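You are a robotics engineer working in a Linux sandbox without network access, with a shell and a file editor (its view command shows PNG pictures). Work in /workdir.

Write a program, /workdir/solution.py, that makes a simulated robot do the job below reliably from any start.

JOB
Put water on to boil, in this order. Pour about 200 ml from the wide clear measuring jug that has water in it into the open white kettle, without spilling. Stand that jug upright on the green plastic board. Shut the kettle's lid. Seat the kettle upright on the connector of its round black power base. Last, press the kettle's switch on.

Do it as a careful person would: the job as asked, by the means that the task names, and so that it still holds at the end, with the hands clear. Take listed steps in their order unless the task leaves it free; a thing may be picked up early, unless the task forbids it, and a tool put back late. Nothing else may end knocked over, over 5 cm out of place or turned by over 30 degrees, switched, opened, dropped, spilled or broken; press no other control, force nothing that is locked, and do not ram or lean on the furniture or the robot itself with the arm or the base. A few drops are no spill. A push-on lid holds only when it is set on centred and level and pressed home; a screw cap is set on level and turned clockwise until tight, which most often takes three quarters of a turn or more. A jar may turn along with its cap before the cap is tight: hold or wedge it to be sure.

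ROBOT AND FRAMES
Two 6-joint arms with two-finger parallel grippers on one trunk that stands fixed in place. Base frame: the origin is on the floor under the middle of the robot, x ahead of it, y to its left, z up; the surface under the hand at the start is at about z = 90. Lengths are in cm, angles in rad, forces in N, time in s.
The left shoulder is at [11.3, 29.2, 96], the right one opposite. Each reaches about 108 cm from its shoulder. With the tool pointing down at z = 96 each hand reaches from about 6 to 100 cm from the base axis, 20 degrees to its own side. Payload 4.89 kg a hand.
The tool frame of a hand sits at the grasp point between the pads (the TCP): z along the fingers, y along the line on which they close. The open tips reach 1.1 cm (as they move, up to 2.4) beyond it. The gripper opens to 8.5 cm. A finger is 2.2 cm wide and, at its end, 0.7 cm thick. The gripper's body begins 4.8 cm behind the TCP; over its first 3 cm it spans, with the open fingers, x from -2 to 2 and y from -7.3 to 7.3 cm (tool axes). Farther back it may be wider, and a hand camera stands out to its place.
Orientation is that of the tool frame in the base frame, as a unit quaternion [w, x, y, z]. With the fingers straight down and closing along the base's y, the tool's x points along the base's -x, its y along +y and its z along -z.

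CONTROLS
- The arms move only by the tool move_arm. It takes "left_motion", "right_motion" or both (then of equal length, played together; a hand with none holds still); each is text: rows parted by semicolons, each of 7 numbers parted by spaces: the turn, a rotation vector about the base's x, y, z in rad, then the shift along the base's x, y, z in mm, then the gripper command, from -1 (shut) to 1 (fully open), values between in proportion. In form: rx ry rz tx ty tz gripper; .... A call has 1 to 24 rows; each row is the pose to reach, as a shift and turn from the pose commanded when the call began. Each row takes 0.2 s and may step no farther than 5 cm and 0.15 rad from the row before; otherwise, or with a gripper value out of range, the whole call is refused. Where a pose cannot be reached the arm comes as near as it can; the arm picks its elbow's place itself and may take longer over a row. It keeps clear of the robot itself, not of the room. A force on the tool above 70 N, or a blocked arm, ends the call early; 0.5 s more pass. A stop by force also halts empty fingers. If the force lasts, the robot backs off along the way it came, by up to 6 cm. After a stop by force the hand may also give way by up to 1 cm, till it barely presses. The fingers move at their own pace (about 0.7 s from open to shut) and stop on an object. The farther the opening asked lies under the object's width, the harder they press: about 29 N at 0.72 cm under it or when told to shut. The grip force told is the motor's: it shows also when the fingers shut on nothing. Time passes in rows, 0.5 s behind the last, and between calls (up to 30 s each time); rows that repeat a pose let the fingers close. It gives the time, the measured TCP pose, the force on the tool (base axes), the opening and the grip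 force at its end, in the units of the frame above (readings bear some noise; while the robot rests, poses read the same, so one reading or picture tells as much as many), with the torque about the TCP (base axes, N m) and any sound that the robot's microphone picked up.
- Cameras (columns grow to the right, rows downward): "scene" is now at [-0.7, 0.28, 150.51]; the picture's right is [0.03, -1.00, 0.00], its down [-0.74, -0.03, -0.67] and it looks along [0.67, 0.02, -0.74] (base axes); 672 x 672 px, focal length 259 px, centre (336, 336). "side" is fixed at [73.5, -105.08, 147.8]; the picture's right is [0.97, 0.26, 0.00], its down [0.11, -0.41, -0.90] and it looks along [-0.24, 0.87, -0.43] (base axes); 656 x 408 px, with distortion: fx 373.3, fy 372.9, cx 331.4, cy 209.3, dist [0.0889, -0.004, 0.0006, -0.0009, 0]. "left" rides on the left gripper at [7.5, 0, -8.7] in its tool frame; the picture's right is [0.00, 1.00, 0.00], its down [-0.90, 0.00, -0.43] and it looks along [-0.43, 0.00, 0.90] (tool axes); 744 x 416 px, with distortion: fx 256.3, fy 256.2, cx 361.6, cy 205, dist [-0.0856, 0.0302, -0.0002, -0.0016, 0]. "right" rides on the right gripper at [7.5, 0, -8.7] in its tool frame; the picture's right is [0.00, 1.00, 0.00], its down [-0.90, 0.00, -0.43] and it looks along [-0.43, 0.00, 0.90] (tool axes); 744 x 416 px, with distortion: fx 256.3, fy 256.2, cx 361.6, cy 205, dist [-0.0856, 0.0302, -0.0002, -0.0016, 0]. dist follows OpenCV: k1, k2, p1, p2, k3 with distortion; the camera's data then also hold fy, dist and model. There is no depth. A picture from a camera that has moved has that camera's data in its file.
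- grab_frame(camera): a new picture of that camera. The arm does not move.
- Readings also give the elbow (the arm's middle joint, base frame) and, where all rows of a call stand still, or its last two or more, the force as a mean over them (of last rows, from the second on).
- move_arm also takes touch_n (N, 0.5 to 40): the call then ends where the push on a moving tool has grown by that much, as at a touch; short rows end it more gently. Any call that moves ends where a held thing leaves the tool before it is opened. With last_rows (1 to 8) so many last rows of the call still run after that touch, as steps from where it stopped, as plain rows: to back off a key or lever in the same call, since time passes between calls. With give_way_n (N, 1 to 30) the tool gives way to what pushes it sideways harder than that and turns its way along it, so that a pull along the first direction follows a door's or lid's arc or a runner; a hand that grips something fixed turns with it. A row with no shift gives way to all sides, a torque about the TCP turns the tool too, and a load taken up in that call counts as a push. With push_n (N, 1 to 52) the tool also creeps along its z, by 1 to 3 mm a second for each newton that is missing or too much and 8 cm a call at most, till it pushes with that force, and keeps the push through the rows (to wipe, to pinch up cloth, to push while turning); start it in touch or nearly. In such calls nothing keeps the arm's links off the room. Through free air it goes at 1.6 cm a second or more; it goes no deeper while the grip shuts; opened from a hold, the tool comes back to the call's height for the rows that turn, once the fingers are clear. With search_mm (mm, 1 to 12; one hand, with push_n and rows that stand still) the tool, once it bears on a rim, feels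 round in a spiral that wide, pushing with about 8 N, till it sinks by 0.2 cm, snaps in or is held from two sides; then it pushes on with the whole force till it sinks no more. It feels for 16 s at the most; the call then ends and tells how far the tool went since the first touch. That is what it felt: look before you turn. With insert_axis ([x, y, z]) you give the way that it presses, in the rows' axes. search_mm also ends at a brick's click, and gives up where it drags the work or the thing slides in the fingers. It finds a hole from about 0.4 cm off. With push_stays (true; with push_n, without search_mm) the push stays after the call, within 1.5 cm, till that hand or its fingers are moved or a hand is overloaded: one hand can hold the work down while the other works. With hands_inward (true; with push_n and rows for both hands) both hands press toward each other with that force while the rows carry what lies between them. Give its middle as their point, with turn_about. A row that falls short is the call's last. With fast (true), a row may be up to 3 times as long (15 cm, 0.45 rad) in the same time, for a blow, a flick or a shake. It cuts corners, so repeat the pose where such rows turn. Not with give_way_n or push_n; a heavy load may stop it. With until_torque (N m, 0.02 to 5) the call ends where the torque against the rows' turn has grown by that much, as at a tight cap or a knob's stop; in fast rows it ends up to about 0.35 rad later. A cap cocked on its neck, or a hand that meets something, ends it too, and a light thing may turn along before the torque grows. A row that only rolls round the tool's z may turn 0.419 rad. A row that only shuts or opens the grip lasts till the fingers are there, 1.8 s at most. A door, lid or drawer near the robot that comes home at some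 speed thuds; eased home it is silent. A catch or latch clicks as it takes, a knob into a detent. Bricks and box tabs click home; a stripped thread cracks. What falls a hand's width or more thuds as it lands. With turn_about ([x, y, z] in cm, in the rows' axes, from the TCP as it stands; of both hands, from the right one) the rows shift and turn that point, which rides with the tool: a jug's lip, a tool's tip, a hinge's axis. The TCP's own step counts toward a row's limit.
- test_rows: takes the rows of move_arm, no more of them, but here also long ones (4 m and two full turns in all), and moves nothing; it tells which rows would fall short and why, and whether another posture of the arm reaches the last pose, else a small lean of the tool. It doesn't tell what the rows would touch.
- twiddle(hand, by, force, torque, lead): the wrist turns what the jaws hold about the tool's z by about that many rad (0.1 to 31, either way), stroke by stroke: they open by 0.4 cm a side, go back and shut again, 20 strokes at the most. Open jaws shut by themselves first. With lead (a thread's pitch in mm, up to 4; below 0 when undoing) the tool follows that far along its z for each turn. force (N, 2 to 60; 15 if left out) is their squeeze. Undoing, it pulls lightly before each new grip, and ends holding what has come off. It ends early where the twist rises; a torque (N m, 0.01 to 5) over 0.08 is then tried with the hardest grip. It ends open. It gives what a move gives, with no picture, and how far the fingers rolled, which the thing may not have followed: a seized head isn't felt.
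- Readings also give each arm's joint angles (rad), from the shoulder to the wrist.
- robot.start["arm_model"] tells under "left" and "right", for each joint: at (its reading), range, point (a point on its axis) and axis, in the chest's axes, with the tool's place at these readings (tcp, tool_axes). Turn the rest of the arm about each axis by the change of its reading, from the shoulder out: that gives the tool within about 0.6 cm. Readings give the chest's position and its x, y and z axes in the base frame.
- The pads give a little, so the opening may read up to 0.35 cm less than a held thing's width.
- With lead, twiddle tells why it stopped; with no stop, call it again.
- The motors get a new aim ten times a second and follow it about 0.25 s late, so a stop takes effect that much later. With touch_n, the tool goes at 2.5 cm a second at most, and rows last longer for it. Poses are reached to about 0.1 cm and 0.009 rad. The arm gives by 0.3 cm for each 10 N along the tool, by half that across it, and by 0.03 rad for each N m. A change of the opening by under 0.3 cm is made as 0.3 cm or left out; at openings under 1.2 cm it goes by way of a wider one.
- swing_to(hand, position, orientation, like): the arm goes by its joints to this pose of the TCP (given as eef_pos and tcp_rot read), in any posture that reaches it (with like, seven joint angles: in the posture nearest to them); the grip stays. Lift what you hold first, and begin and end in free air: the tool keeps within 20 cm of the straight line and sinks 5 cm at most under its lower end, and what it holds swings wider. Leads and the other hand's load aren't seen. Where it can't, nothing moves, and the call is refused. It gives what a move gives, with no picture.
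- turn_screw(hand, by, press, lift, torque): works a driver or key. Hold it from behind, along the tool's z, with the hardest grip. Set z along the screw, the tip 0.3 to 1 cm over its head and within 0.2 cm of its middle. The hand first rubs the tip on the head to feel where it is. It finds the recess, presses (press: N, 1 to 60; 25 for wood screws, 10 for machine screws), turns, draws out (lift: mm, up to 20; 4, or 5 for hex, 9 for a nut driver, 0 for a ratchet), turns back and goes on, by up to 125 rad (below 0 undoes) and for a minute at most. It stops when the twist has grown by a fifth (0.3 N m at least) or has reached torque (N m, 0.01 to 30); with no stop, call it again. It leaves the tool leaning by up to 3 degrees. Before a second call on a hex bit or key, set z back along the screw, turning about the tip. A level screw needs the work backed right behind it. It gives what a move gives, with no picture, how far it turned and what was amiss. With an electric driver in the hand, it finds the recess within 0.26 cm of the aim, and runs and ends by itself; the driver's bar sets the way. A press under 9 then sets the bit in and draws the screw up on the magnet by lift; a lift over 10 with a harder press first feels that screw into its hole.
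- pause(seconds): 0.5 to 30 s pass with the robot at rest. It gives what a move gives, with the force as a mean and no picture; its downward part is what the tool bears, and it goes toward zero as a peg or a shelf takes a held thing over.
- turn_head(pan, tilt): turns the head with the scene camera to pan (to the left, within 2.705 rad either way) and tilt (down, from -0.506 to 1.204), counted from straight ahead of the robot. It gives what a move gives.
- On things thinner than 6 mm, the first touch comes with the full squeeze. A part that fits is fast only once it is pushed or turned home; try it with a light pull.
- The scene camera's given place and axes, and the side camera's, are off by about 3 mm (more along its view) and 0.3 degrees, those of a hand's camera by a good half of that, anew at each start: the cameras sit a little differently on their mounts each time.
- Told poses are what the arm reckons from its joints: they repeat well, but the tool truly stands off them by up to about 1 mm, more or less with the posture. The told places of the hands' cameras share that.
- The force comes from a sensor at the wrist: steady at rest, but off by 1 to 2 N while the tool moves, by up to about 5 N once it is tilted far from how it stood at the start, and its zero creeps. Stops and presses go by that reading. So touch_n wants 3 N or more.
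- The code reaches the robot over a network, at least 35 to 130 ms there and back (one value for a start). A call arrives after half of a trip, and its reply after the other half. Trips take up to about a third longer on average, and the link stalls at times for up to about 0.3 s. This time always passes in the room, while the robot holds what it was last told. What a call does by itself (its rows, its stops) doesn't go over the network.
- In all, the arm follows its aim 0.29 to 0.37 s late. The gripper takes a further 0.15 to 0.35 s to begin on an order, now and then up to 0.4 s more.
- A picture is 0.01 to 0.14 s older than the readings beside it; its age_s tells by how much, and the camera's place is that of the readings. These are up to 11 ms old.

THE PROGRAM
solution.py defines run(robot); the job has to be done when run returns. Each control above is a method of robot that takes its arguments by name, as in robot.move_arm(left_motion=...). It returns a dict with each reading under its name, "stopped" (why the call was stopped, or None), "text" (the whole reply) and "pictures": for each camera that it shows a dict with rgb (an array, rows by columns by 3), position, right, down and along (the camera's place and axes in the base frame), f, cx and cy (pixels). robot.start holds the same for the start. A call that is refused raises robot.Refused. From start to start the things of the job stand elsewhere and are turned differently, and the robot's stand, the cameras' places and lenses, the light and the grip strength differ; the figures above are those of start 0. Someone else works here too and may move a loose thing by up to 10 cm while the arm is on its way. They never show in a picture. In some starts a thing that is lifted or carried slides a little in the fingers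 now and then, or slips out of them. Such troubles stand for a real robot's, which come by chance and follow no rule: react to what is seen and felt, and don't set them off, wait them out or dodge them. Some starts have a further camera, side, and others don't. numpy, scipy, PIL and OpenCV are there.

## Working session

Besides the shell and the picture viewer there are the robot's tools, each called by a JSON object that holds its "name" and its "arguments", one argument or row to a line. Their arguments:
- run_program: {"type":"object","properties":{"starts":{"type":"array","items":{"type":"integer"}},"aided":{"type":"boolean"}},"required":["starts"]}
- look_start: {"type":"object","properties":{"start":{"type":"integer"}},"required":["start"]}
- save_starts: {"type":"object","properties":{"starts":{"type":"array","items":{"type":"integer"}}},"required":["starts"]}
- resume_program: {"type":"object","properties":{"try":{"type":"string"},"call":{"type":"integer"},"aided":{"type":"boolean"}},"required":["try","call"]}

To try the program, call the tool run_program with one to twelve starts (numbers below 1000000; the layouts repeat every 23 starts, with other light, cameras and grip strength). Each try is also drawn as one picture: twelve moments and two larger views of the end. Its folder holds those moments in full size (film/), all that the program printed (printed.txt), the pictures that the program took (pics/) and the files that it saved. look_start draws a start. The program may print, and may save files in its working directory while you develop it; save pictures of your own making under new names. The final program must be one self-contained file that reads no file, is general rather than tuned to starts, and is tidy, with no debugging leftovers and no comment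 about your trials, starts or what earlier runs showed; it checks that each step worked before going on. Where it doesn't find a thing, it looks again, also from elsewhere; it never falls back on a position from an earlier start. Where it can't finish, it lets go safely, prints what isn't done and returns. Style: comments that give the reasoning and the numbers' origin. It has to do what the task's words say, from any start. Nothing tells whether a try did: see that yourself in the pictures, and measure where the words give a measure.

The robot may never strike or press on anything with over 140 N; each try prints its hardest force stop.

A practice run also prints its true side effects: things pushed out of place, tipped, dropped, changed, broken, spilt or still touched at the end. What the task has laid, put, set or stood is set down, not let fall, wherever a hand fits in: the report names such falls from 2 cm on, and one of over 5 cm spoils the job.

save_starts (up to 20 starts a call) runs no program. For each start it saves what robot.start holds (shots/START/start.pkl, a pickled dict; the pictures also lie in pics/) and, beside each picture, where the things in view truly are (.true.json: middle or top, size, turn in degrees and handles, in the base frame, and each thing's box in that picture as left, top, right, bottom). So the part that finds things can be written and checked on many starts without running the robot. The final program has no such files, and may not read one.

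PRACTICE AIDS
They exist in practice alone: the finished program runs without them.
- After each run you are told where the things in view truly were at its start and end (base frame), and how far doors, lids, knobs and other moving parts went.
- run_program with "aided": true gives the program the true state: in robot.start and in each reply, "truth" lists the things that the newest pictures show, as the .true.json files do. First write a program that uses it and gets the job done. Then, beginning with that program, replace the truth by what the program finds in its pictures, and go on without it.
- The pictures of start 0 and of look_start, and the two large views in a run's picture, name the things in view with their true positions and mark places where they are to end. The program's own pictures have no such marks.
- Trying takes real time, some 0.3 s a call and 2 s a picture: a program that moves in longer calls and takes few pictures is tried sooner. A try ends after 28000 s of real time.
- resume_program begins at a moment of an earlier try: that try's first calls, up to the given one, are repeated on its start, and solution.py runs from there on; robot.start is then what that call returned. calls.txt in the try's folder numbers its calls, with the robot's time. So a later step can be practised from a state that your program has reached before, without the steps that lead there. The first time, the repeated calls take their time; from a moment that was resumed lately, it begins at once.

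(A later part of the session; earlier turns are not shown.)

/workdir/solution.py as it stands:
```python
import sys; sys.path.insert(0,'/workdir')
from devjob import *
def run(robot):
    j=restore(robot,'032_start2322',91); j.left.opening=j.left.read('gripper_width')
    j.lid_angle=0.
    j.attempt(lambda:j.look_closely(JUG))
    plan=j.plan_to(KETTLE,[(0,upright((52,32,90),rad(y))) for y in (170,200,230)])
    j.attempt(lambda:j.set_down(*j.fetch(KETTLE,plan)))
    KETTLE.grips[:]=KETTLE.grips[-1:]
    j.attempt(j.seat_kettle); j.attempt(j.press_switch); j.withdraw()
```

```bash
cd /workdir && cp job.py solution.py && sed -n 1,470p solution.py
```

```text
import itertools
from dataclasses import dataclass
from functools import partial

import cv2
import numpy as np
from scipy.spatial.transform import Rotation

rad = np.radians
UP = np.array([0.0, 0.0, 1.0])
COUNTER = 90.0  # height of the counter top


class Unfinished(Exception):
    """A step cannot be done; the message says why."""


class Upset(Unfinished):
    """Something has moved or slipped; the step can begin again from a new look."""


# ---------------------------------------------------------------- poses
# A pose is a 4 x 4 matrix in the base frame (cm); a path is a stack of poses.

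def unit(v):
    return v / np.linalg.norm(v, axis=-1, keepdims=True)


def heading(yaw):
    return np.stack([np.cos(yaw), np.sin(yaw), np.zeros_like(yaw, float)], -1)


def wrap(angle):
    return (angle + np.pi) % (2 * np.pi) - np.pi


def pose(at=(0, 0, 0), turn=(0, 0, 0)):
    """The pose at a point, turned by a rotation vector."""
    T = np.eye(4)
    T[:3, :3] = Rotation.from_rotvec(np.array(turn, float)).as_matrix()
    T[:3, 3] = at
    return T


def upright(at, yaw):
    return pose(at, (0, 0, yaw))


def leaning(at, yaw, tilt):
    """An upright pose tipped toward its -x; arrays give a path."""
    angles = np.stack(np.broadcast_arrays(yaw, -np.asarray(tilt)), -1)
    T = np.tile(np.eye(4), (*angles.shape[:-1], 1, 1))
    T[..., :3, :3], T[..., :3, 3] = Rotation.from_euler("ZY", angles).as_matrix(), at
    return T


def yaw_of(T):
    return np.arctan2(T[1, 0], T[0, 0])


def tilt_of(T):
    return np.arccos(np.clip(T[2, 2], -1, 1))


def shifted(T, by):
    return pose(by) @ T


def backed(T, by):
    """The tool pose drawn back along its fingers."""
    return T @ pose((0, 0, -by))


def placed(T, points):
    """Points given in the frame T (a pose or a path), in the base frame."""
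    return np.asarray(points, float) @ np.swapaxes(T[..., :3, :3], -1, -2) + T[..., None, :3, 3]


def point(T, p):
    return T[:3, :3] @ np.asarray(p, float) + T[:3, 3]


def tool_pose(at, yaw, pitch, roll=0.0):
    """Fingers heading along yaw, pitched down; at roll 0 they close level, the camera on top."""
    h = heading(yaw)
    z = h * np.cos(pitch) - UP * np.sin(pitch)
    x = h * np.sin(pitch) + UP * np.cos(pitch)
    T = pose(at)
    T[:3, :3] = np.c_[x, np.cross(z, x), z]
    return T @ pose(turn=(0, 0, roll))


def turn_between(A, B):
    return Rotation.from_matrix(B[..., :3, :3] @ np.swapaxes(A[..., :3, :3], -1, -2)).as_rotvec()


def gap(A, B):
    """Distance and angle between two poses."""
    return (np.linalg.norm(B[..., :3, 3] - A[..., :3, 3], axis=-1),
            np.linalg.norm(turn_between(A, B), axis=-1))


def within(A, B, distance, degrees):
    apart, angle = gap(A, B)
    return apart < distance and angle < rad(degrees)


def blend(A, B, share):
    """The pose this far from A to B; an array of shares gives a path."""
    share = np.asarray(share)[..., None]
    T = A + share[..., None] * (B - A)
    T[..., :3, :3] = Rotation.from_rotvec(share * turn_between(A, B)).as_matrix() @ A[:3, :3]
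    return T


def pivoted(pivot, angle, shift=(0, 0, 0)):
    """A turn about the y axis through a point, then a shift."""
    return pose(pivot + shift, (0, angle, 0)) @ pose(-pivot)


def line(*poses):
    """The straight path through these poses, in steps fine enough to check for collisions."""
    path = [poses[:1]]
    for A, B in itertools.pairwise(poses):
        distance, angle = gap(A, B)
        path.append(blend(A, B, np.linspace(0, 1, int(max(distance / 2.5, angle / 0.1)) + 2)[1:]))
    return np.concatenate(path)


def ring(radius, z, n, start=0.0, end=2 * np.pi):
    return radius * heading(start + (np.arange(n) + 0.5) * (end - start) / n) + z * UP


def balls(a, b, radius, n):
    """A rod from a to b as n balls: rows of x, y, z, radius."""
    return np.c_[np.linspace(a, b, n), np.full(n, radius)]


# ---------------------------------------------------------------- the arms
# Link lengths and joint ranges are those of robot.start["arm_model"]. The formulas are for the right
# arm; the left one is its mirror image. Only the posture of the start (elbow up, wrist bent down) is
# used, so that move_arm can play every path and the links go where they were planned to go.
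ARM_FOOT = np.array([6.0, -42.0, 96.0])
UPPER_ARM, FOREARM, WRIST_OFFSET, WRIST_LINK, HAND = 42.5, 39.2, 13.4, 10.0, 24.2
# The ranges less a margin; the elbow stays bent and the wrist away from its two singular positions.
JOINT_LOW = np.array([-2.0, -1.55, 0.25, -1.08, 0.35, -3.0])
JOINT_HIGH = np.array([2.0, 1.85, 2.72, 4.69, 2.75, 3.0])
# The robot will not let a hand come near its own arm, nor one arm near the other, and then leaves the path
# that it was given. test_rows shows that these margins, with the least clearance on top, keep out of that.
OWN_MARGIN, OTHER_MARGIN = 2.0, 3.8
MIRROR = {"right": np.eye(4), "left": np.diag([1.0, -1.0, 1.0, 1.0])}

# The hand camera in the tool frame: columns are the picture's right, its down and the line of sight.
CAMERA = np.array([[0, -0.9029, -0.4297, 7.5], [1, 0, 0, 0], [0, -0.4297, 0.9029, -8.7], [0, 0, 0, 1.0]])


def forward(hand, q):
    """Tool poses for rows of joint angles, and the links as balls (upper arm first)."""
    u = heading(q[:, 0])
    v = np.cross(UP, u)

    def lean(angle):
        return UP * np.cos(angle)[:, None] + u * np.sin(angle)[:, None]

    pitch = q[:, 1] + q[:, 2] - q[:, 3]
    link = lean(pitch + np.pi / 2)
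    elbow = ARM_FOOT + UPPER_ARM * lean(q[:, 1])
    wrist = elbow + FOREARM * lean(q[:, 1] + q[:, 2])
    z = v * np.cos(q[:, 4:5]) - lean(pitch) * np.sin(q[:, 4:5])
    x = -link * np.cos(q[:, 5:6]) - np.cross(z, link) * np.sin(q[:, 5:6])
    T = np.tile(np.eye(4), (len(q), 1, 1))
    T[:, :3] = np.stack([x, np.cross(z, x), z, wrist + WRIST_OFFSET * v + WRIST_LINK * link + HAND * z], -1)
    # The upper arm runs 13.8 cm beside the plane of the forearm; radii as the pictures show them.
    rods = [(ARM_FOOT + 4 * v, ARM_FOOT + 16 * v, 7.5, 3), (ARM_FOOT + 13.8 * v, elbow + 13.8 * v, 5.7, 9),
            (elbow + 2 * v, elbow + 15 * v, 6.0, 3), (elbow + 0.7 * v, wrist + 0.7 * v, 4.5, 9),
            (wrist - 1.3 * v, wrist + WRIST_OFFSET * v, 4.4, 4),
            (wrist + WRIST_OFFSET * v - link, wrist + WRIST_OFFSET * v + WRIST_LINK * link, 4.4, 3)]
    centres = np.concatenate([np.linspace(a, b, n, axis=1) for a, b, _, n in rods], 1)
    radii = np.concatenate([np.full(n, r) for _, _, r, n in rods])
    return MIRROR[hand] @ T @ MIRROR[hand], centres @ MIRROR[hand][:3, :3], radii


def inverse(hand, path):
    """Joint angles along a path, or None if the arm cannot follow it without a jump."""
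    T = MIRROR[hand] @ np.reshape(path, (-1, 4, 4)) @ MIRROR[hand]
    x, z = T[:, :3, 0], T[:, :3, 2]
    w = T[:, :3, 3] - HAND * z - ARM_FOOT
    with np.errstate(invalid="ignore", divide="ignore"):
        pan = np.arctan2(w[:, 1], w[:, 0]) - np.arcsin(WRIST_OFFSET / np.hypot(w[:, 0], w[:, 1]))
        u = heading(pan)
        bend = np.arccos((z * np.cross(UP, u)).sum(1))
        pitch = np.arctan2(-(z * u).sum(1), -z[:, 2])
        link = u * np.cos(pitch)[:, None] - UP * np.sin(pitch)[:, None]
        w = w - WRIST_LINK * link
        out, up = (w * u).sum(1), w[:, 2]
        elbow = np.arccos((out ** 2 + up ** 2 - UPPER_ARM ** 2 - FOREARM ** 2) / (2 * UPPER_ARM * FOREARM))
        lift = np.arctan2(out, up) - np.arctan2(FOREARM * np.sin(elbow), UPPER_ARM + FOREARM * np.cos(elbow))
        roll = np.arctan2(-(x * np.cross(z, link)).sum(1), -(x * link).sum(1))
        q = np.c_[pan, lift, elbow, wrap(lift + elbow - pitch - 1.8) + 1.8, bend, roll]
        smooth = (np.abs(np.diff(q, axis=0)) < 0.45).all()
        return q if smooth and (q > JOINT_LOW).all() and (q < JOINT_HIGH).all() else None


def hand_balls(opening):
    """The hand in the tool frame: its body, the camera on its stalk, the knuckles, and last the fingers."""
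    knuckle = 3.9 + 0.13 * opening
    fingers = [[0, side * (opening / 2 + out), z, r] for side in (-1, 1)
               for out, z, r in ((0.4, 1.2, 1.2), (0.5, -0.6, 1.3), (1.7, -3.0, 1.8))]
    return np.vstack([balls((0, 0, -26.2), (0, 0, -9.2), 4.5, 6), balls((8.3, -2, -10.3), (8.3, 2, -10.3), 2.5, 2),
                      balls((0, -knuckle, -7.5), (0, knuckle, -7.5), 2.6, 2), fingers])


def arm_balls(hand, q, opening, load=np.zeros((0, 4))):
    """The whole arm as balls along rows of joint angles: centres and radii."""
    T, centres, radii = forward(hand, q)
    tool = np.vstack([hand_balls(opening), load])
    return np.concatenate([centres, placed(T, tool[:, :3])], 1), np.r_[radii, tool[:, 3]]


def camera_pose(eye, target, yaw):
    """The tool pose that puts the camera at eye, the picture's top toward yaw. The target is to show
    a little above the picture's middle, since the fingers are in its lower half."""
    along = unit(target - eye)
    down = -unit(heading(yaw) - along * (along @ heading(yaw)))
    T = pose(eye)
    T[:3, :3] = np.c_[np.cross(down, along), down, along]
    T = T @ pose(turn=(-0.15, 0, 0)) @ np.linalg.inv(CAMERA)
    T[:3, :3] = Rotation.from_matrix(T[:3, :3]).as_matrix()
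    return T


# ---------------------------------------------------------------- obstacles
# An obstacle is a function that gives the distance of points from it (below zero inside).

def box(low, high, frame=np.eye(4)):
    middle, half, back = np.add(high, low) / 2, np.subtract(high, low) / 2, np.linalg.inv(frame)

    def distance(p):
        d = np.abs(p @ back[:3, :3].T + back[:3, 3] - middle) - half
        return np.linalg.norm(np.maximum(d, 0), axis=-1) + np.minimum(d.max(-1), 0)
    return distance


def cone(frame, foot_radius, top_radius, height):
    def distance(p):
        d = (p - frame[:3, 3]) @ frame[:3, :3]
        out = np.hypot(d[..., 0], d[..., 1]) - np.interp(d[..., 2], (0, height), (foot_radius, top_radius))
        over = np.abs(d[..., 2] - height / 2) - height / 2
        return np.hypot(np.maximum(out, 0), np.maximum(over, 0)) + np.minimum(np.maximum(out, over), 0)
    return distance


def cluster(centres, radii):
    def distance(p):
        squares = (p ** 2).sum(-1)[..., None] - 2 * p @ centres.T + (centres ** 2).sum(-1)
        return (np.sqrt(np.maximum(squares, 0)) - radii).min(-1)
    return distance


def clearance(obstacles, centres, radii):
    return min(((distance(centres) - radii).min() for distance in obstacles), default=np.inf)


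def arm_clearance(hand, q, opening, obstacles, touched=(), load=np.zeros((0, 4))):
    """Least distance of the arm, and of a `load` of balls in its tool frame, from the obstacles and from
    the arm itself. The fingers may meet `touched`."""
    centres, radii = arm_balls(hand, q, opening, load)
    # The first 4 balls are the shoulder, which stays where it is. The upper arm ends with the 12th, the
    # forearm with the 24th, the wrist with the 31st, and the hand, but for its fingers, with the 41st.
    bare = slice(4, 41)

    def between(a, b):
        return (np.linalg.norm(centres[:, a, None] - centres[:, None, b], axis=-1)
                - radii[a, None] - radii[b]).min(initial=np.inf)

    return min(clearance(obstacles, centres[:, 4:], radii[4:]), clearance(touched, centres[:, bare], radii[bare]),
               between(slice(31, 47), slice(0, 24)) - OWN_MARGIN, between(slice(24, 31), slice(0, 12)),
               between(slice(47, None), slice(0, 12)) - OWN_MARGIN / 2)


def effort(turns):
    """What turns of the joints cost; the last ones move little mass, so they count for less."""
    return np.abs(turns * np.array([1, 1, 1, 0.7, 0.5, 0.3])).max(-1).sum()


def joint_line(*stations):
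    return np.vstack([np.linspace(a, b, int(np.abs(b - a).max() / 0.05) + 2)
                      for a, b in zip(stations, stations[1:])])


def plan_way(hand, start, goal, opening, obstacles):
    """Joint angles of a free way between two postures: straight, else over a way point; or None."""
    ends = min(arm_clearance(hand, q[None], opening, obstacles) for q in (start, goal))
    lifted = []
    for q in (start, goal):
        T = forward(hand, q[None])[0][0]
        away = [shifted(T, (-back, 0, up)) for up, back in ((8, 0), (16, 0), (16, 8), (26, 8), (6, 12), (10, 22))]
        away.append(backed(T, 14))
        lifted.append([[]] + [[h[0]] for h in map(partial(inverse, hand), away) if h is not None])
    ways = [[start, *a, *b, goal] for a in lifted[0] for b in lifted[1]]
    dice = np.random.default_rng(0)
    for spread in np.linspace(0.1, 0.7, 400):
        via = np.clip((start + goal) / 2 + dice.normal(0, spread, 6), JOINT_LOW + 0.05, JOINT_HIGH - 0.05)
        a, b = (options[dice.integers(len(options))] for options in lifted)
        ways.append([start, *a, via, *b, goal])
    ways.sort(key=lambda way: effort(np.diff(way, axis=0)) + 0.1 * len(way))
    for needed, way in itertools.product((2.5, 1.2), ways):
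        q = joint_line(*way)
        if all(arm_clearance(hand, part, opening, obstacles) >= min(needed, ends - 0.3) for part in (q[::6], q)):
            return q
    return None


class Link:
    """The calls to the robot, with the latest readings and what was heard."""

    def __init__(self, robot):
        self.robot, self.reply, self.clicks = robot, dict(robot.start), 0

    def call(self, name, **arguments):
        try:
            reply = getattr(self.robot, name)(**arguments)
        except self.robot.Refused as refusal:
            raise Unfinished(f"the robot refused {name}: {refusal}") from refusal
        self.reply.update(reply)
        self.clicks += sum(text.count("click") for text in reply["text"].splitlines() if text.startswith("heard"))
        return reply


class Arm:
    """One arm: plays paths and keeps the latest readings."""

    def __init__(self, link, hand):
        self.link, self.hand = link, hand
        self.opening = min(self.read("gripper_width"), 8.5)

    def read(self, name):
        return self.link.reply[f"{self.hand}_{name}"]

    @property
    def pose(self):
        w, x, y, z = self.read("tcp_rot")
        return pose(self.read("eef_pos"), Rotation.from_quat([x, y, z, w]).as_rotvec())

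    @property
    def joints(self):
        return np.delete(self.read("joint angles"), 2)  # the third of the seven readings is a blank

    def body(self):
        centres, radii = arm_balls(self.hand, self.joints[None], self.read("gripper_width"))
        return centres[0], radii

    def play(self, rows, **options):
        """One call of move_arm; rows are (turn, shift) from where the tool stands."""
        grip = self.opening / 4.25 - 1
        text = "; ".join(" ".join(f"{x:.5f}" for x in (*turn, *(10 * np.asarray(shift)), grip))
                         for turn, shift in rows)
        return self.link.call("move_arm", **{f"{self.hand}_motion": text}, **options)

    def grip(self, opening):
        self.opening = opening
        self.play([((0, 0, 0), (0, 0, 0))])
        return self.read("gripper_width")

    def follow(self, path, step=4.0, turn=0.13, **options):
        """Play a path at up to `step` cm and `turn` rad a row. False if the arm stopped short of its end."""
        distance, angle = gap(path[:-1], path[1:])
        progress = np.r_[0, np.cumsum(np.maximum(distance / step, angle / turn) + 1e-9)]
        # The arm rests between calls, so each call speeds up and slows down over two rows.
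        for start, end in itertools.pairwise(np.linspace(0, progress[-1], int(progress[-1] / 21.9) + 2)):
            n = max(int(np.ceil(end - start)) + 2, 3)
            speed = np.minimum(np.minimum(np.arange(1, n + 1), np.arange(n, 0, -1)), 3)
            marks = np.interp(start + (end - start) * np.cumsum(speed) / speed.sum(),
                              progress, np.arange(len(path)))
            here = self.pose
            poses = [blend(path[int(m)], path[min(int(m) + 1, len(path) - 1)], m % 1) for m in marks]
            reply = self.play([(turn_between(here, T), T[:3, 3] - here[:3, 3]) for T in poses], **options)
            distance, angle = gap(self.pose, poses[-1])
            if reply["stopped"] or distance > 0.6 or angle > 0.04:
                return False
        return True

    def go(self, *poses, **options):
        return self.follow(line(self.pose, *poses), **options)


# ---------------------------------------------------------------- the things
# Shapes were measured in close pictures taken from known camera poses. A thing's frame has its origin
# under its axis, x toward its handle and z up; so both vessels pour toward -x.
JUG_HEIGHT, JUG_RADIUS, JUG_FOOT, JUG_LIP = 14.45, 6.0, 5.03, np.array([-7.1, 0.0, 14.45])
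KETTLE_HEIGHT, KETTLE_RADIUS, KETTLE_FOOT = 19.6, 6.0, 7.88
HINGE, LID_OPEN = np.array([6.05, 0.0, 19.8]), rad(82)
SWITCH_YAW = rad(-60)  # the switch is a lever at the foot, this far round from the handle
SWITCH = 11.3 * heading(SWITCH_YAW) + 2.6 * UP
BASE_RADIUS, BASE_HEIGHT, BASE_DISH, BASE_SEAT = 9.0, 2.25, 7.85, 1.6  # a dish with a sloping rim
BOARD_SIZE = np.array([38.0, 26.0, 1.1])

# A carried vessel as balls: rings round its body, then its spout, its handle and so on.
JUG_BALLS = np.vstack([
    *(np.c_[ring(r, z, 14), np.full(14, 0.5)] for r, z in ((4.6, 0.4), (4.9, 5), (5.2, 9.5), (5.6, 14))),
    balls((-5.2, 0, 11.5), (-6.6, 0, 14.1), 0.5, 3), balls((9.5, 0, 4), (9.5, 0, 13), 1.2, 4)])
KETTLE_BALLS = np.vstack([
    *(np.c_[ring(r, z, 16), np.full(16, 0.6)] for r, z in ((7.1, 0.6), (6.7, 7), (6.1, 13), (5.4, 19.5))),
    balls((-7.4, 0, 19), (0, 0, 22), 0.8, 2), balls((8.5, 0, 3.9), (11.8, 0, 5), 1.3, 3),
    balls((12.3, 0, 7), (12.1, 0, 17), 1.3, 4), [[*(SWITCH - 0.4 * UP), 1.3]]])


def jug_obstacles(jug):
    return [cone(jug, JUG_FOOT, JUG_RADIUS, JUG_HEIGHT), box((-7, -1.2, 2.8), (10.4, 1.2, 14), jug)]


def lid_pose(kettle, angle):
    """The frame in the middle of the lid's underside."""
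    return kettle @ pose(HINGE, (0, angle, 0)) @ pose((-HINGE[0], 0, 0))


def kettle_obstacles(kettle, lid_angle):
    lid = lid_pose(kettle, lid_angle)
    return [cone(kettle, KETTLE_FOOT + 0.1, KETTLE_RADIUS, KETTLE_HEIGHT),
            cone(lid @ pose((0, 0, -0.7)), 6.1, 6.1, 1.7), cone(lid, 2, 2, 2.9),
            box((-8, -1.5, 17), (0, 1.5, 19.6), kettle), box((0, -1.2, 2.7), (13.6, 1.2, 19.2), kettle),
            box((0, -1.5, 0), (12.8, 1.5, 3), kettle @ upright((0, 0, 0), SWITCH_YAW))]


def kitchen_obstacles(corner):
    """The room, measured from the counter's back left corner, and the robot's own trunk."""
    blocks = [
        ((-77, -300, -90), (0, 0, 0)),  # counter
        ((-48, -300, 0), (-35.8, 0, 9.8)), ((-48, -300, 0), (-28, 0, 2.4)),  # the row of mugs and cutlery
        ((-36, -300, 0), (-31, -83, 8)), ((-33, -300, 0), (-22, -90, 8)),  # crockery and food behind it
        ((-22, -300, 0), (0, -93, 30)),  # pitcher and bottles
        ((-28, -42, 0), (0, 0, 40)),  # paper towels and the like in the corner
        ((-28.5, -46, 4), (-17, -42, 12)), ((-18.3, -54.4, 21), (-15.7, -42, 37)),  # the blender's dial and handle
        # The wall cupboard and its handles, 2 cm larger: the wrist's housing has corners that the balls miss.
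        ((-34.7, -61, 50), (0, 0, 200)), ((-38.5, -39, 53), (0, -21, 90)),
        ((0, -300, -90), (50, 100, 200)),  # wall
        ((-60, -300, 0), (0, -150, 38))]  # sink, tap and drying rack
    return [box(low, high, pose(corner)) for low, high in blocks] + [
        cone(pose(corner + (-17, -42.2, 0)), 8.6, 7.4, 39),  # blender
        cone(pose(corner + (-29, -58.2, 0)), 3.2, 3.2, 5),  # timer
        box((-30, -55, 0), (22, 55, 81)), cone(pose((-9, 0, 0)), 5, 5, 150), box((-13, -9, 148), (4, 9, 165))]


# ---------------------------------------------------------------- pictures
class Picture:
    """A camera's picture. `screens` are the balls (centres, radii) that may hide things in it."""

    def __init__(self, data, screens):
        self.rgb = np.asarray(data["rgb"], np.float32)
        self.eye = np.array(data["position"], float)
        self.axes = np.array([data["right"], data["down"], data["along"]], float)
        self.focal = np.array([data["f"], data.get("fy", data["f"])])
        self.centre = np.array([data["cx"], data["cy"]])
        self.distortion = data.get("dist", np.zeros(5))
        self.screens = screens
        self.fields = {}

    def project(self, points):
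        p = (points - self.eye) @ self.axes.T
        x, y = np.clip(np.moveaxis(p[..., :2] / np.maximum(p[..., 2:], 1e-3), -1, 0), -9, 9)
        k1, k2, p1, p2, k3 = self.distortion
        r = x * x + y * y
        gain = 1 + r * (k1 + r * (k2 + r * k3)) + 2 * (p1 * y + p2 * x)
        return np.stack([x * gain + p2 * r, y * gain + p1 * r], -1) * self.focal + self.centre

    def shows(self, points):
        pixels = self.project(points)
        inside = ((pixels > 2) & (pixels < np.array(self.rgb.shape[1::-1]) - 3)).all(-1)
        return inside & in_sight(self.eye, points, *self.screens)
```

```bash
cd /workdir && sed -n 796,1096p solution.py
```

```text
    return -99 if q is None else arm_clearance(hand, q, opening, obstacles, **options)


def drawn_back(tool):
    """Back along the fingers, but rising by 45 degrees at least: a grip that has slid may be nearly level."""
    x, y, z = -tool[:3, 2]
    return shifted(tool, APPROACH * unit(np.array([x, y, max(z, np.hypot(x, y))])))


def room_to_take(hand, at, grip, obstacles):
    """Clearance for coming in and lifting; the same holds for setting down and drawing back."""
    tool = at @ grip
    return room_for(hand, line(drawn_back(tool), tool, shifted(tool, LIFT * UP)), OPENING, obstacles)


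def room_to_carry(hand, vessel, path, grip, obstacles):
    load = np.c_[placed(np.linalg.inv(grip), vessel.balls[:, :3]), vessel.balls[:, 3]]
    return room_for(hand, path @ grip, vessel.bar, obstacles, load=load)


def tracks(a, b, height, bypass):
    """Corner points of ways from a to b at a height: straight, round the point `bypass`, or by the front."""
    def raised(*points):
        return np.array([a, *((x, y, height) for x, y, _ in points), b])

    yield raised(a, b)
    if bypass is not None:
        first, last = (np.arctan2(*(p - bypass)[1::-1]) for p in (a, b))
        short = wrap(last - first)
        for sweep, radius in itertools.product((short, short - 2 * np.pi * np.sign(short)), (18, 24)):
            yield raised(*(bypass + radius * heading(first + sweep * np.linspace(0.2, 0.9, 6))))
    elif abs(a[0] - b[0]) > 15:
        # The gap at the wall is entered and left by the front, on a slope, to stay under the cupboard.
        for short, side in itertools.product((5, 12), (0, 8)):
            lane = np.array([(min(28, abs(a[0] - b[0])), side, 0), (short, side / 2, 0)])
            yield raised(a, *(b - lane)) if b[0] > a[0] else raised(*(a - lane[::-1]), b)


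def skimming(track, obstacles):
    """The track, brought down to just over the counter wherever that is bare for 9.5 cm around."""
    at = np.vstack([track[0], polyline(track, 2.0), track[-1]])
    bare = np.min([distance(at * (1, 1, 0) + (COUNTER + 10) * UP) for distance in obstacles], 0) > 9.5
    bare[[0, -1]] = False
    least = np.where(bare, COUNTER + LIFT + 1, at[:, 2])
    at[1:-1, 2] = (least - 2 * np.linalg.norm(at[1:-1, None, :2] - at[:, :2], axis=2)).max(1)  # slopes of 2 in 1
    return at


def sag(tilt):
    """How far the edge of a tipped vessel's foot is below its middle."""
    return JUG_FOOT * np.sin(np.asarray(tilt))[..., None] * UP


def routes(start, goal, lean, obstacles, bypass):
    """Paths of a held vessel between two poses, turning either way: (cost, path), the cheapest first.

    A jug that slips stays standing if it is upright and low over the counter. So it is carried like that as
    far as it can be, and tipped by `lean` as it rises. It turns while it is safe, all along, or while high;
    if the arm can do none of these, it is tipped all the way.
    """
    a, b = (T[:3, 3] - sag(tilt_of(T)) for T in (start, goal))
    options = [(0, np.array([a, b]))]
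    # The mugs are up to 9.8 cm high. The lower way leaves little room for a slide, so it costs more.
    for dearer, height in ((0, 14.5), (20, 11.5)):
        options += [(dearer, track) for track in tracks(a, b, COUNTER + height, bypass)]
    turn = wrap(yaw_of(goal) - yaw_of(start))
    found = [(0, line(start, goal))] if within(start, goal, 12, 35) else []
    for dearer, track in options:
        track = skimming(track, obstacles) if lean else track
        steps = np.r_[0, np.linalg.norm(np.diff(track, axis=0), axis=1) + 1e-6]
        high = np.clip((track[:, 2] - COUNTER - 8) / 5, 0, 1)
        over_floor = np.clip((39 - track[:, 0]) / 5, 0, 1)  # the counter's front edge is near x = 34
        safe = (1 - high) * (1 - over_floor)
        manners = [(high, safe), (high, 1), (high, high), (high * 0 + 1, 1)] if lean else [(high * 0, 1)]
        for (tipped, turning), sweep in itertools.product(manners, (turn, turn - 2 * np.pi * np.sign(turn))):
            turns = steps * (turning + 1e-6)
            turns *= sweep / turns.sum()
            marks = np.cumsum(np.maximum(steps / 2.5, np.abs(turns) / 0.1))
            even = np.linspace(0, marks[-1], int(marks[-1]) + 2)
            *at, yaw, tilt = (np.interp(even, marks, part) for part in (*track.T, np.cumsum(turns), lean * tipped))
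            cost = dearer + (steps + 10 * np.abs(turns)) @ (1 + tipped + 2 * over_floor)
            found.append((cost, leaning(np.transpose(at) + sag(tilt), yaw_of(start) + yaw, tilt)))
    return sorted(found, key=lambda route: route[0])


def tightness(room):
    """What little clearance costs, in centimetres of detour."""
    return 10 * max(0, 2.5 - room) + 100 * max(0, 1.3 - room)


def best_route(hand, vessel, start, goal, grip, obstacles, bypass=None):
    """The cheapest route with room enough: (cost, path), or None."""
    best = None
    room_along = partial(room_to_carry, hand, vessel, grip=grip, obstacles=obstacles)
    # The start itself may be tight; then the first hand's breadth of the route must only not be tighter.
    needed = min(room_along(start[None]) - 0.2, SAFE)
    for cost, path in routes(start, goal, vessel.lean, obstacles, bypass):
        if best and cost > best[0] - 15:
            break
        if inverse(hand, path @ grip) is not None:
            path = np.concatenate([line(start, path[0])[:-1], path, line(path[-1], goal)[1:]])
            away = np.argmax(np.r_[gap(start, path[:-1])[0] > 10, True])
            first, rest = room_along(path[:away + 1]), room_along(path[away:])
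            cost += tightness(min(first, rest))
            if first >= needed and rest >= SAFE and (not best or cost < best[0]):
                best = cost, path
    return best


def pour_path(kettle, yaw, tilts, wet):
    """Jug poses for these tilts. From the tilt `wet` on, the lip stays over the kettle's mouth.

    The stream leaves the lip forward by about 1.5 cm, so the lip stands that far short of the middle.
    Below `wet` the jug draws back, as its body would else swing down into the kettle.
    """
    dry = np.maximum(0, 1 - tilts / wet)[:, None]
    # The jug's underside falls away from the lip, and has to pass over the kettle's spout.
    height = 2.2 + np.maximum(0, 5.0 / np.tan(np.maximum(tilts, wet)) - 0.8)[:, None]
    lip = kettle[:3, 3] + (1.5 + 14 * dry) * heading(yaw) + (KETTLE_HEIGHT + height + 2 * dry) * UP
    return leaning(lip, yaw, tilts) @ pose(-JUG_LIP)


def cheapest(options):
    return min(options, key=lambda option: option[0], default=None)


def plan_pour(hand, start, grip, kettle, wet, obstacles):
    """The cheapest way to bring the held jug to the kettle and pour: (cost, yaw, route), or None."""
    found = []
    # The open lid stands at the handle's side, so the jug comes from the side of the spout.
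    for yaw in yaw_of(kettle) + np.pi + rad(np.arange(-44, 45, 11)):
        pour = pour_path(kettle, yaw, np.linspace(JUG.lean, STEEPEST, 15), wet)
        room = room_to_carry(hand, JUG, pour, grip, obstacles)
        route = room >= SAFE and best_route(hand, JUG, start, pour[0], grip, obstacles, kettle[:3, 3])
        if route:
            found.append((route[0] + tightness(room) + 200, yaw, route[1]))  # pouring counts as two metres' way
    return cheapest(found)


def plan_set_down(hand, vessel, start, grip, goals, obstacles, bypass=None, usable=None):
    """The cheapest route to just over one of the goals (cost, pose): (cost, goal, route), or None."""
    best = None
    bounds = [cost + np.linalg.norm((goal - start)[:2, 3]) + 10 * abs(wrap(yaw_of(goal) - yaw_of(start)))
              for cost, goal in goals]
    for k in np.argsort(bounds):
        cost, goal = goals[k]
        if best and bounds[k] > best[0] - 30:
            break
        room = room_to_take(hand, goal, grip, obstacles)
        route = room >= SAFE and best_route(hand, vessel, start, shifted(goal, LIFT * UP), grip, obstacles, bypass)
        if route:
            cost += route[0] + tightness(room)
            if (not best or cost < best[0]) and (not usable or usable(goal)):
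                best = cost, goal, route[1]
    return best


def board_spots(board):
    """Places for the jug: the board's middle, or along it, yet short of the grip hole at one end."""
    return [(5 * abs(along), upright(point(board, (along, 0, 0)), yaw))
            for along in (0, -4, 4, -8, 8) for yaw in rad(np.arange(0, 360, 15))]


def base_spots(base):
    """The kettle on its base, with both its handle and its switch turned toward the robot."""
    return [upright(point(base, BASE_SEAT * UP), rad(yaw)) for yaw in (200, 190, 210, 180, 220, 170, 230)]


def counter_spots(corner, near):
    """Places in the counter's free front strip, for setting a vessel down on the way."""
    return [(abs(aside), upright((corner[0] - 64, near[1, 3] + aside, COUNTER), yaw))
            for aside in (0, -7, 7, -14, 14, -28, 28, 42) for yaw in rad(np.arange(0, 360, 30))
            if near[1, 3] + aside < corner[1] - 15]


def fingertip_paths(tips, facing, pitches):
    """Tool paths that lead the lowest corner of the shut fingers along these points; the plainest first."""
    paths = []
    for turn, pitch, roll in itertools.product((0, 20, -30, 40, 60, -60, 80), pitches, (180, 0, 90, -90, 135, -135)):
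        tool = tool_pose((0, 0, 0), facing + rad(turn), rad(pitch), rad(roll))
        # Together the tips measure 2.2 by 1.4 cm, and end 2.4 cm beyond the TCP.
        corner = point(tool, (*np.clip(-4 * tool[2, :2], -1, 1) * (1.0, 0.6), 2.4))
        paths.append(line(*(shifted(tool, tip - corner) for tip in tips)))
    return paths


def lid_paths(kettle):
    """From behind the open lid, along the arc of a point between its knob and its edge, till it falls."""
    tips = [point(kettle @ pose(HINGE, (0, angle, 0)), (-9.1, 0, 0)) for angle in rad([114, 90, 75, 60])]
    return fingertip_paths([tips[0] + 5 * UP, *tips], yaw_of(kettle) + np.pi, (80, 60))


def lid_pressing_paths(kettle):
    """Down on the shut lid, beside its knob."""
    tip = point(kettle, (-2.6, 2.6, KETTLE_HEIGHT))
    return fingertip_paths([tip + 6 * UP, tip], yaw_of(kettle) + np.pi, (85, 70))


def switch_paths(kettle):
    """Down on the switch and through its travel. The fingers slant in, since the kettle is right behind it."""
    tip, yaw = point(kettle, SWITCH), yaw_of(kettle) + SWITCH_YAW
    return fingertip_paths([tip + 4 * UP + heading(yaw), tip + 1.5 * UP, tip - 2.2 * UP], yaw + np.pi, (70, 60, 80, 50))


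def views(hand, target, distance, elevations):
    """Joint angles from which the hand's camera looks at a point, with the camera's places."""
    for elevation, azimuth, roll in itertools.product(rad(elevations), rad(np.arange(0, 360, 30)), (0, np.pi)):
        eye = target + distance * (np.cos(elevation) * heading(azimuth) + np.sin(elevation) * UP)
        q = inverse(hand, camera_pose(eye, target, azimuth + roll))
        if q is not None:
            yield q[0], eye


# ---------------------------------------------------------------- the water
# The wrist's force sensor drifts by as much as 200 ml weigh, so the water is measured by sight. The inside
# of the jug is a cone on a flat floor; the water fills it up to a level plane. Its sizes are taken from
# close pictures and checked by weighing.
JUG_FLOOR, JUG_BORE, JUG_TAPER = 0.5, 4.85, 0.062  # the floor's height, the radius at z = 0 and its growth
JUG_CREST = np.array([-6.35, 0.0, JUG_HEIGHT])  # the flow ends when the water is level with this point
VOLUMES = np.arange(10, 500, 2.0)  # the millilitres that are tried against a picture


def volume_below(up, level):
    """The millilitres in the jug below the plane `up` . p = level, summed over thin slices."""
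    z, thickness = np.linspace(JUG_FLOOR, JUG_HEIGHT, 200, endpoint=False, retstep=True)
    z += thickness / 2
    radius = JUG_BORE + JUG_TAPER * z
    chord = np.clip((up[2] * z - level) / (np.hypot(up[0], up[1]) * radius + 1e-9), -1, 1)
    return (radius ** 2 * (np.arccos(chord) - chord * np.sqrt(1 - chord ** 2))).sum() * thickness


def retained(tilt):
    """What stays in the jug at a tilt: all that lies below the crest of its spout."""
    up = leaning((0, 0, 0), 0, tilt)[2, :3]
    return volume_below(up, up @ JUG_CREST)


def tilt_for(volume):
    tilts = rad(np.arange(90, 0, -1))
    return np.interp(volume, [retained(tilt) for tilt in tilts], tilts)


def shore_outline(eye, up, level):
    """Where the water meets the wall, as far as it is seen through the jug's mouth."""
    spoke = ring(1, 0, 90)
    slope = spoke @ up
    z = (level - JUG_BORE * slope) / (up[2] + JUG_TAPER * slope)
    rows = edge((JUG_BORE + JUG_TAPER * z)[:, None] * spoke + z[:, None] * UP, EITHER)
    crossing = rows[:, :3] + (eye - rows[:, :3]) * ((JUG_HEIGHT - z) / (eye[2] - z))[:, None]
    return rows[(z > JUG_FLOOR + 0.8) & (np.hypot(crossing[:, 0], crossing[:, 1]) < JUG_RADIUS - 0.6)]


def shore_ratings(jug, picture):
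    """How well the picture of the tipped jug shows a shore line for each of the VOLUMES."""
    # One pixel makes 13 ml, so the jug's pose has to come from this very picture.
    jug = refine(jug_outline, jug, [picture], (0.2, 0.1, 0.2, 0.01, 0.015, 0.01), pivot=JUG_HEIGHT * UP)[0]
    up = jug[2, :3]
    levels = np.linspace(-5, 12, 100)
    levels = np.interp(VOLUMES, [volume_below(up, level) for level in levels], levels)
    return np.array([matcher(partial(shore_outline, up=up, level=level), jug, [picture], 1.0)(jug[None])[0]
                     for level in levels])


def volume_shown(ratings):
    """The shore is a thin dark line, so it may give two peaks; the outer one is where the water ends."""
    peaks = ratings >= np.maximum(np.roll(ratings, 1), np.roll(ratings, -1))
    return VOLUMES[peaks & (ratings > 0.9 * ratings.max())].max()


# ---------------------------------------------------------------- the robot in the kitchen
# Clutter rates up to about 0.12 on the mean, and sums to 11 above that at most; a thing in view to 20 or more.
CLUTTER, SURE = 0.12, 12
# Where a hand waits, as joint angles: high, and out of the way of the other arm and the head's camera.
PARKED = {"left": np.array([-0.55, -0.45, 1.35, 0.9, np.pi / 2, 0]),
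          "right": np.array([-1.0, 0.0, 1.15, 1.15, np.pi / 2, 0])}


def stayed(was, now):
    """Whether two sightings agree as well as those of different cameras do."""
    return within(was, now, 1.5, 12)


class Worker:
    """Knows where things are, finds them anew, and takes, carries and sets down the vessels."""

    def __init__(self, robot):
        self.link = Link(robot)
        self.left, self.right = Arm(self.link, "left"), Arm(self.link, "right")
        self.corner = None
        self.at = {}  # the things' poses, as last seen
        self.lid_angle = LID_OPEN
        self.holder = self.held = None  # the arm and its vessel
        self.grip = self.taken = None  # the tool's pose in that vessel: now, and as it was taken
        self.rated, self.in_view = 0, True  # how well the camera showed it then, and whether it still does

    # ------------------------------------------------------------ moving
    def other(self, arm):
        return self.right if arm is self.left else self.left

    def free_arms(self, near):
        arms = (self.left, self.right) if near[1] > -12 else (self.right, self.left)
```

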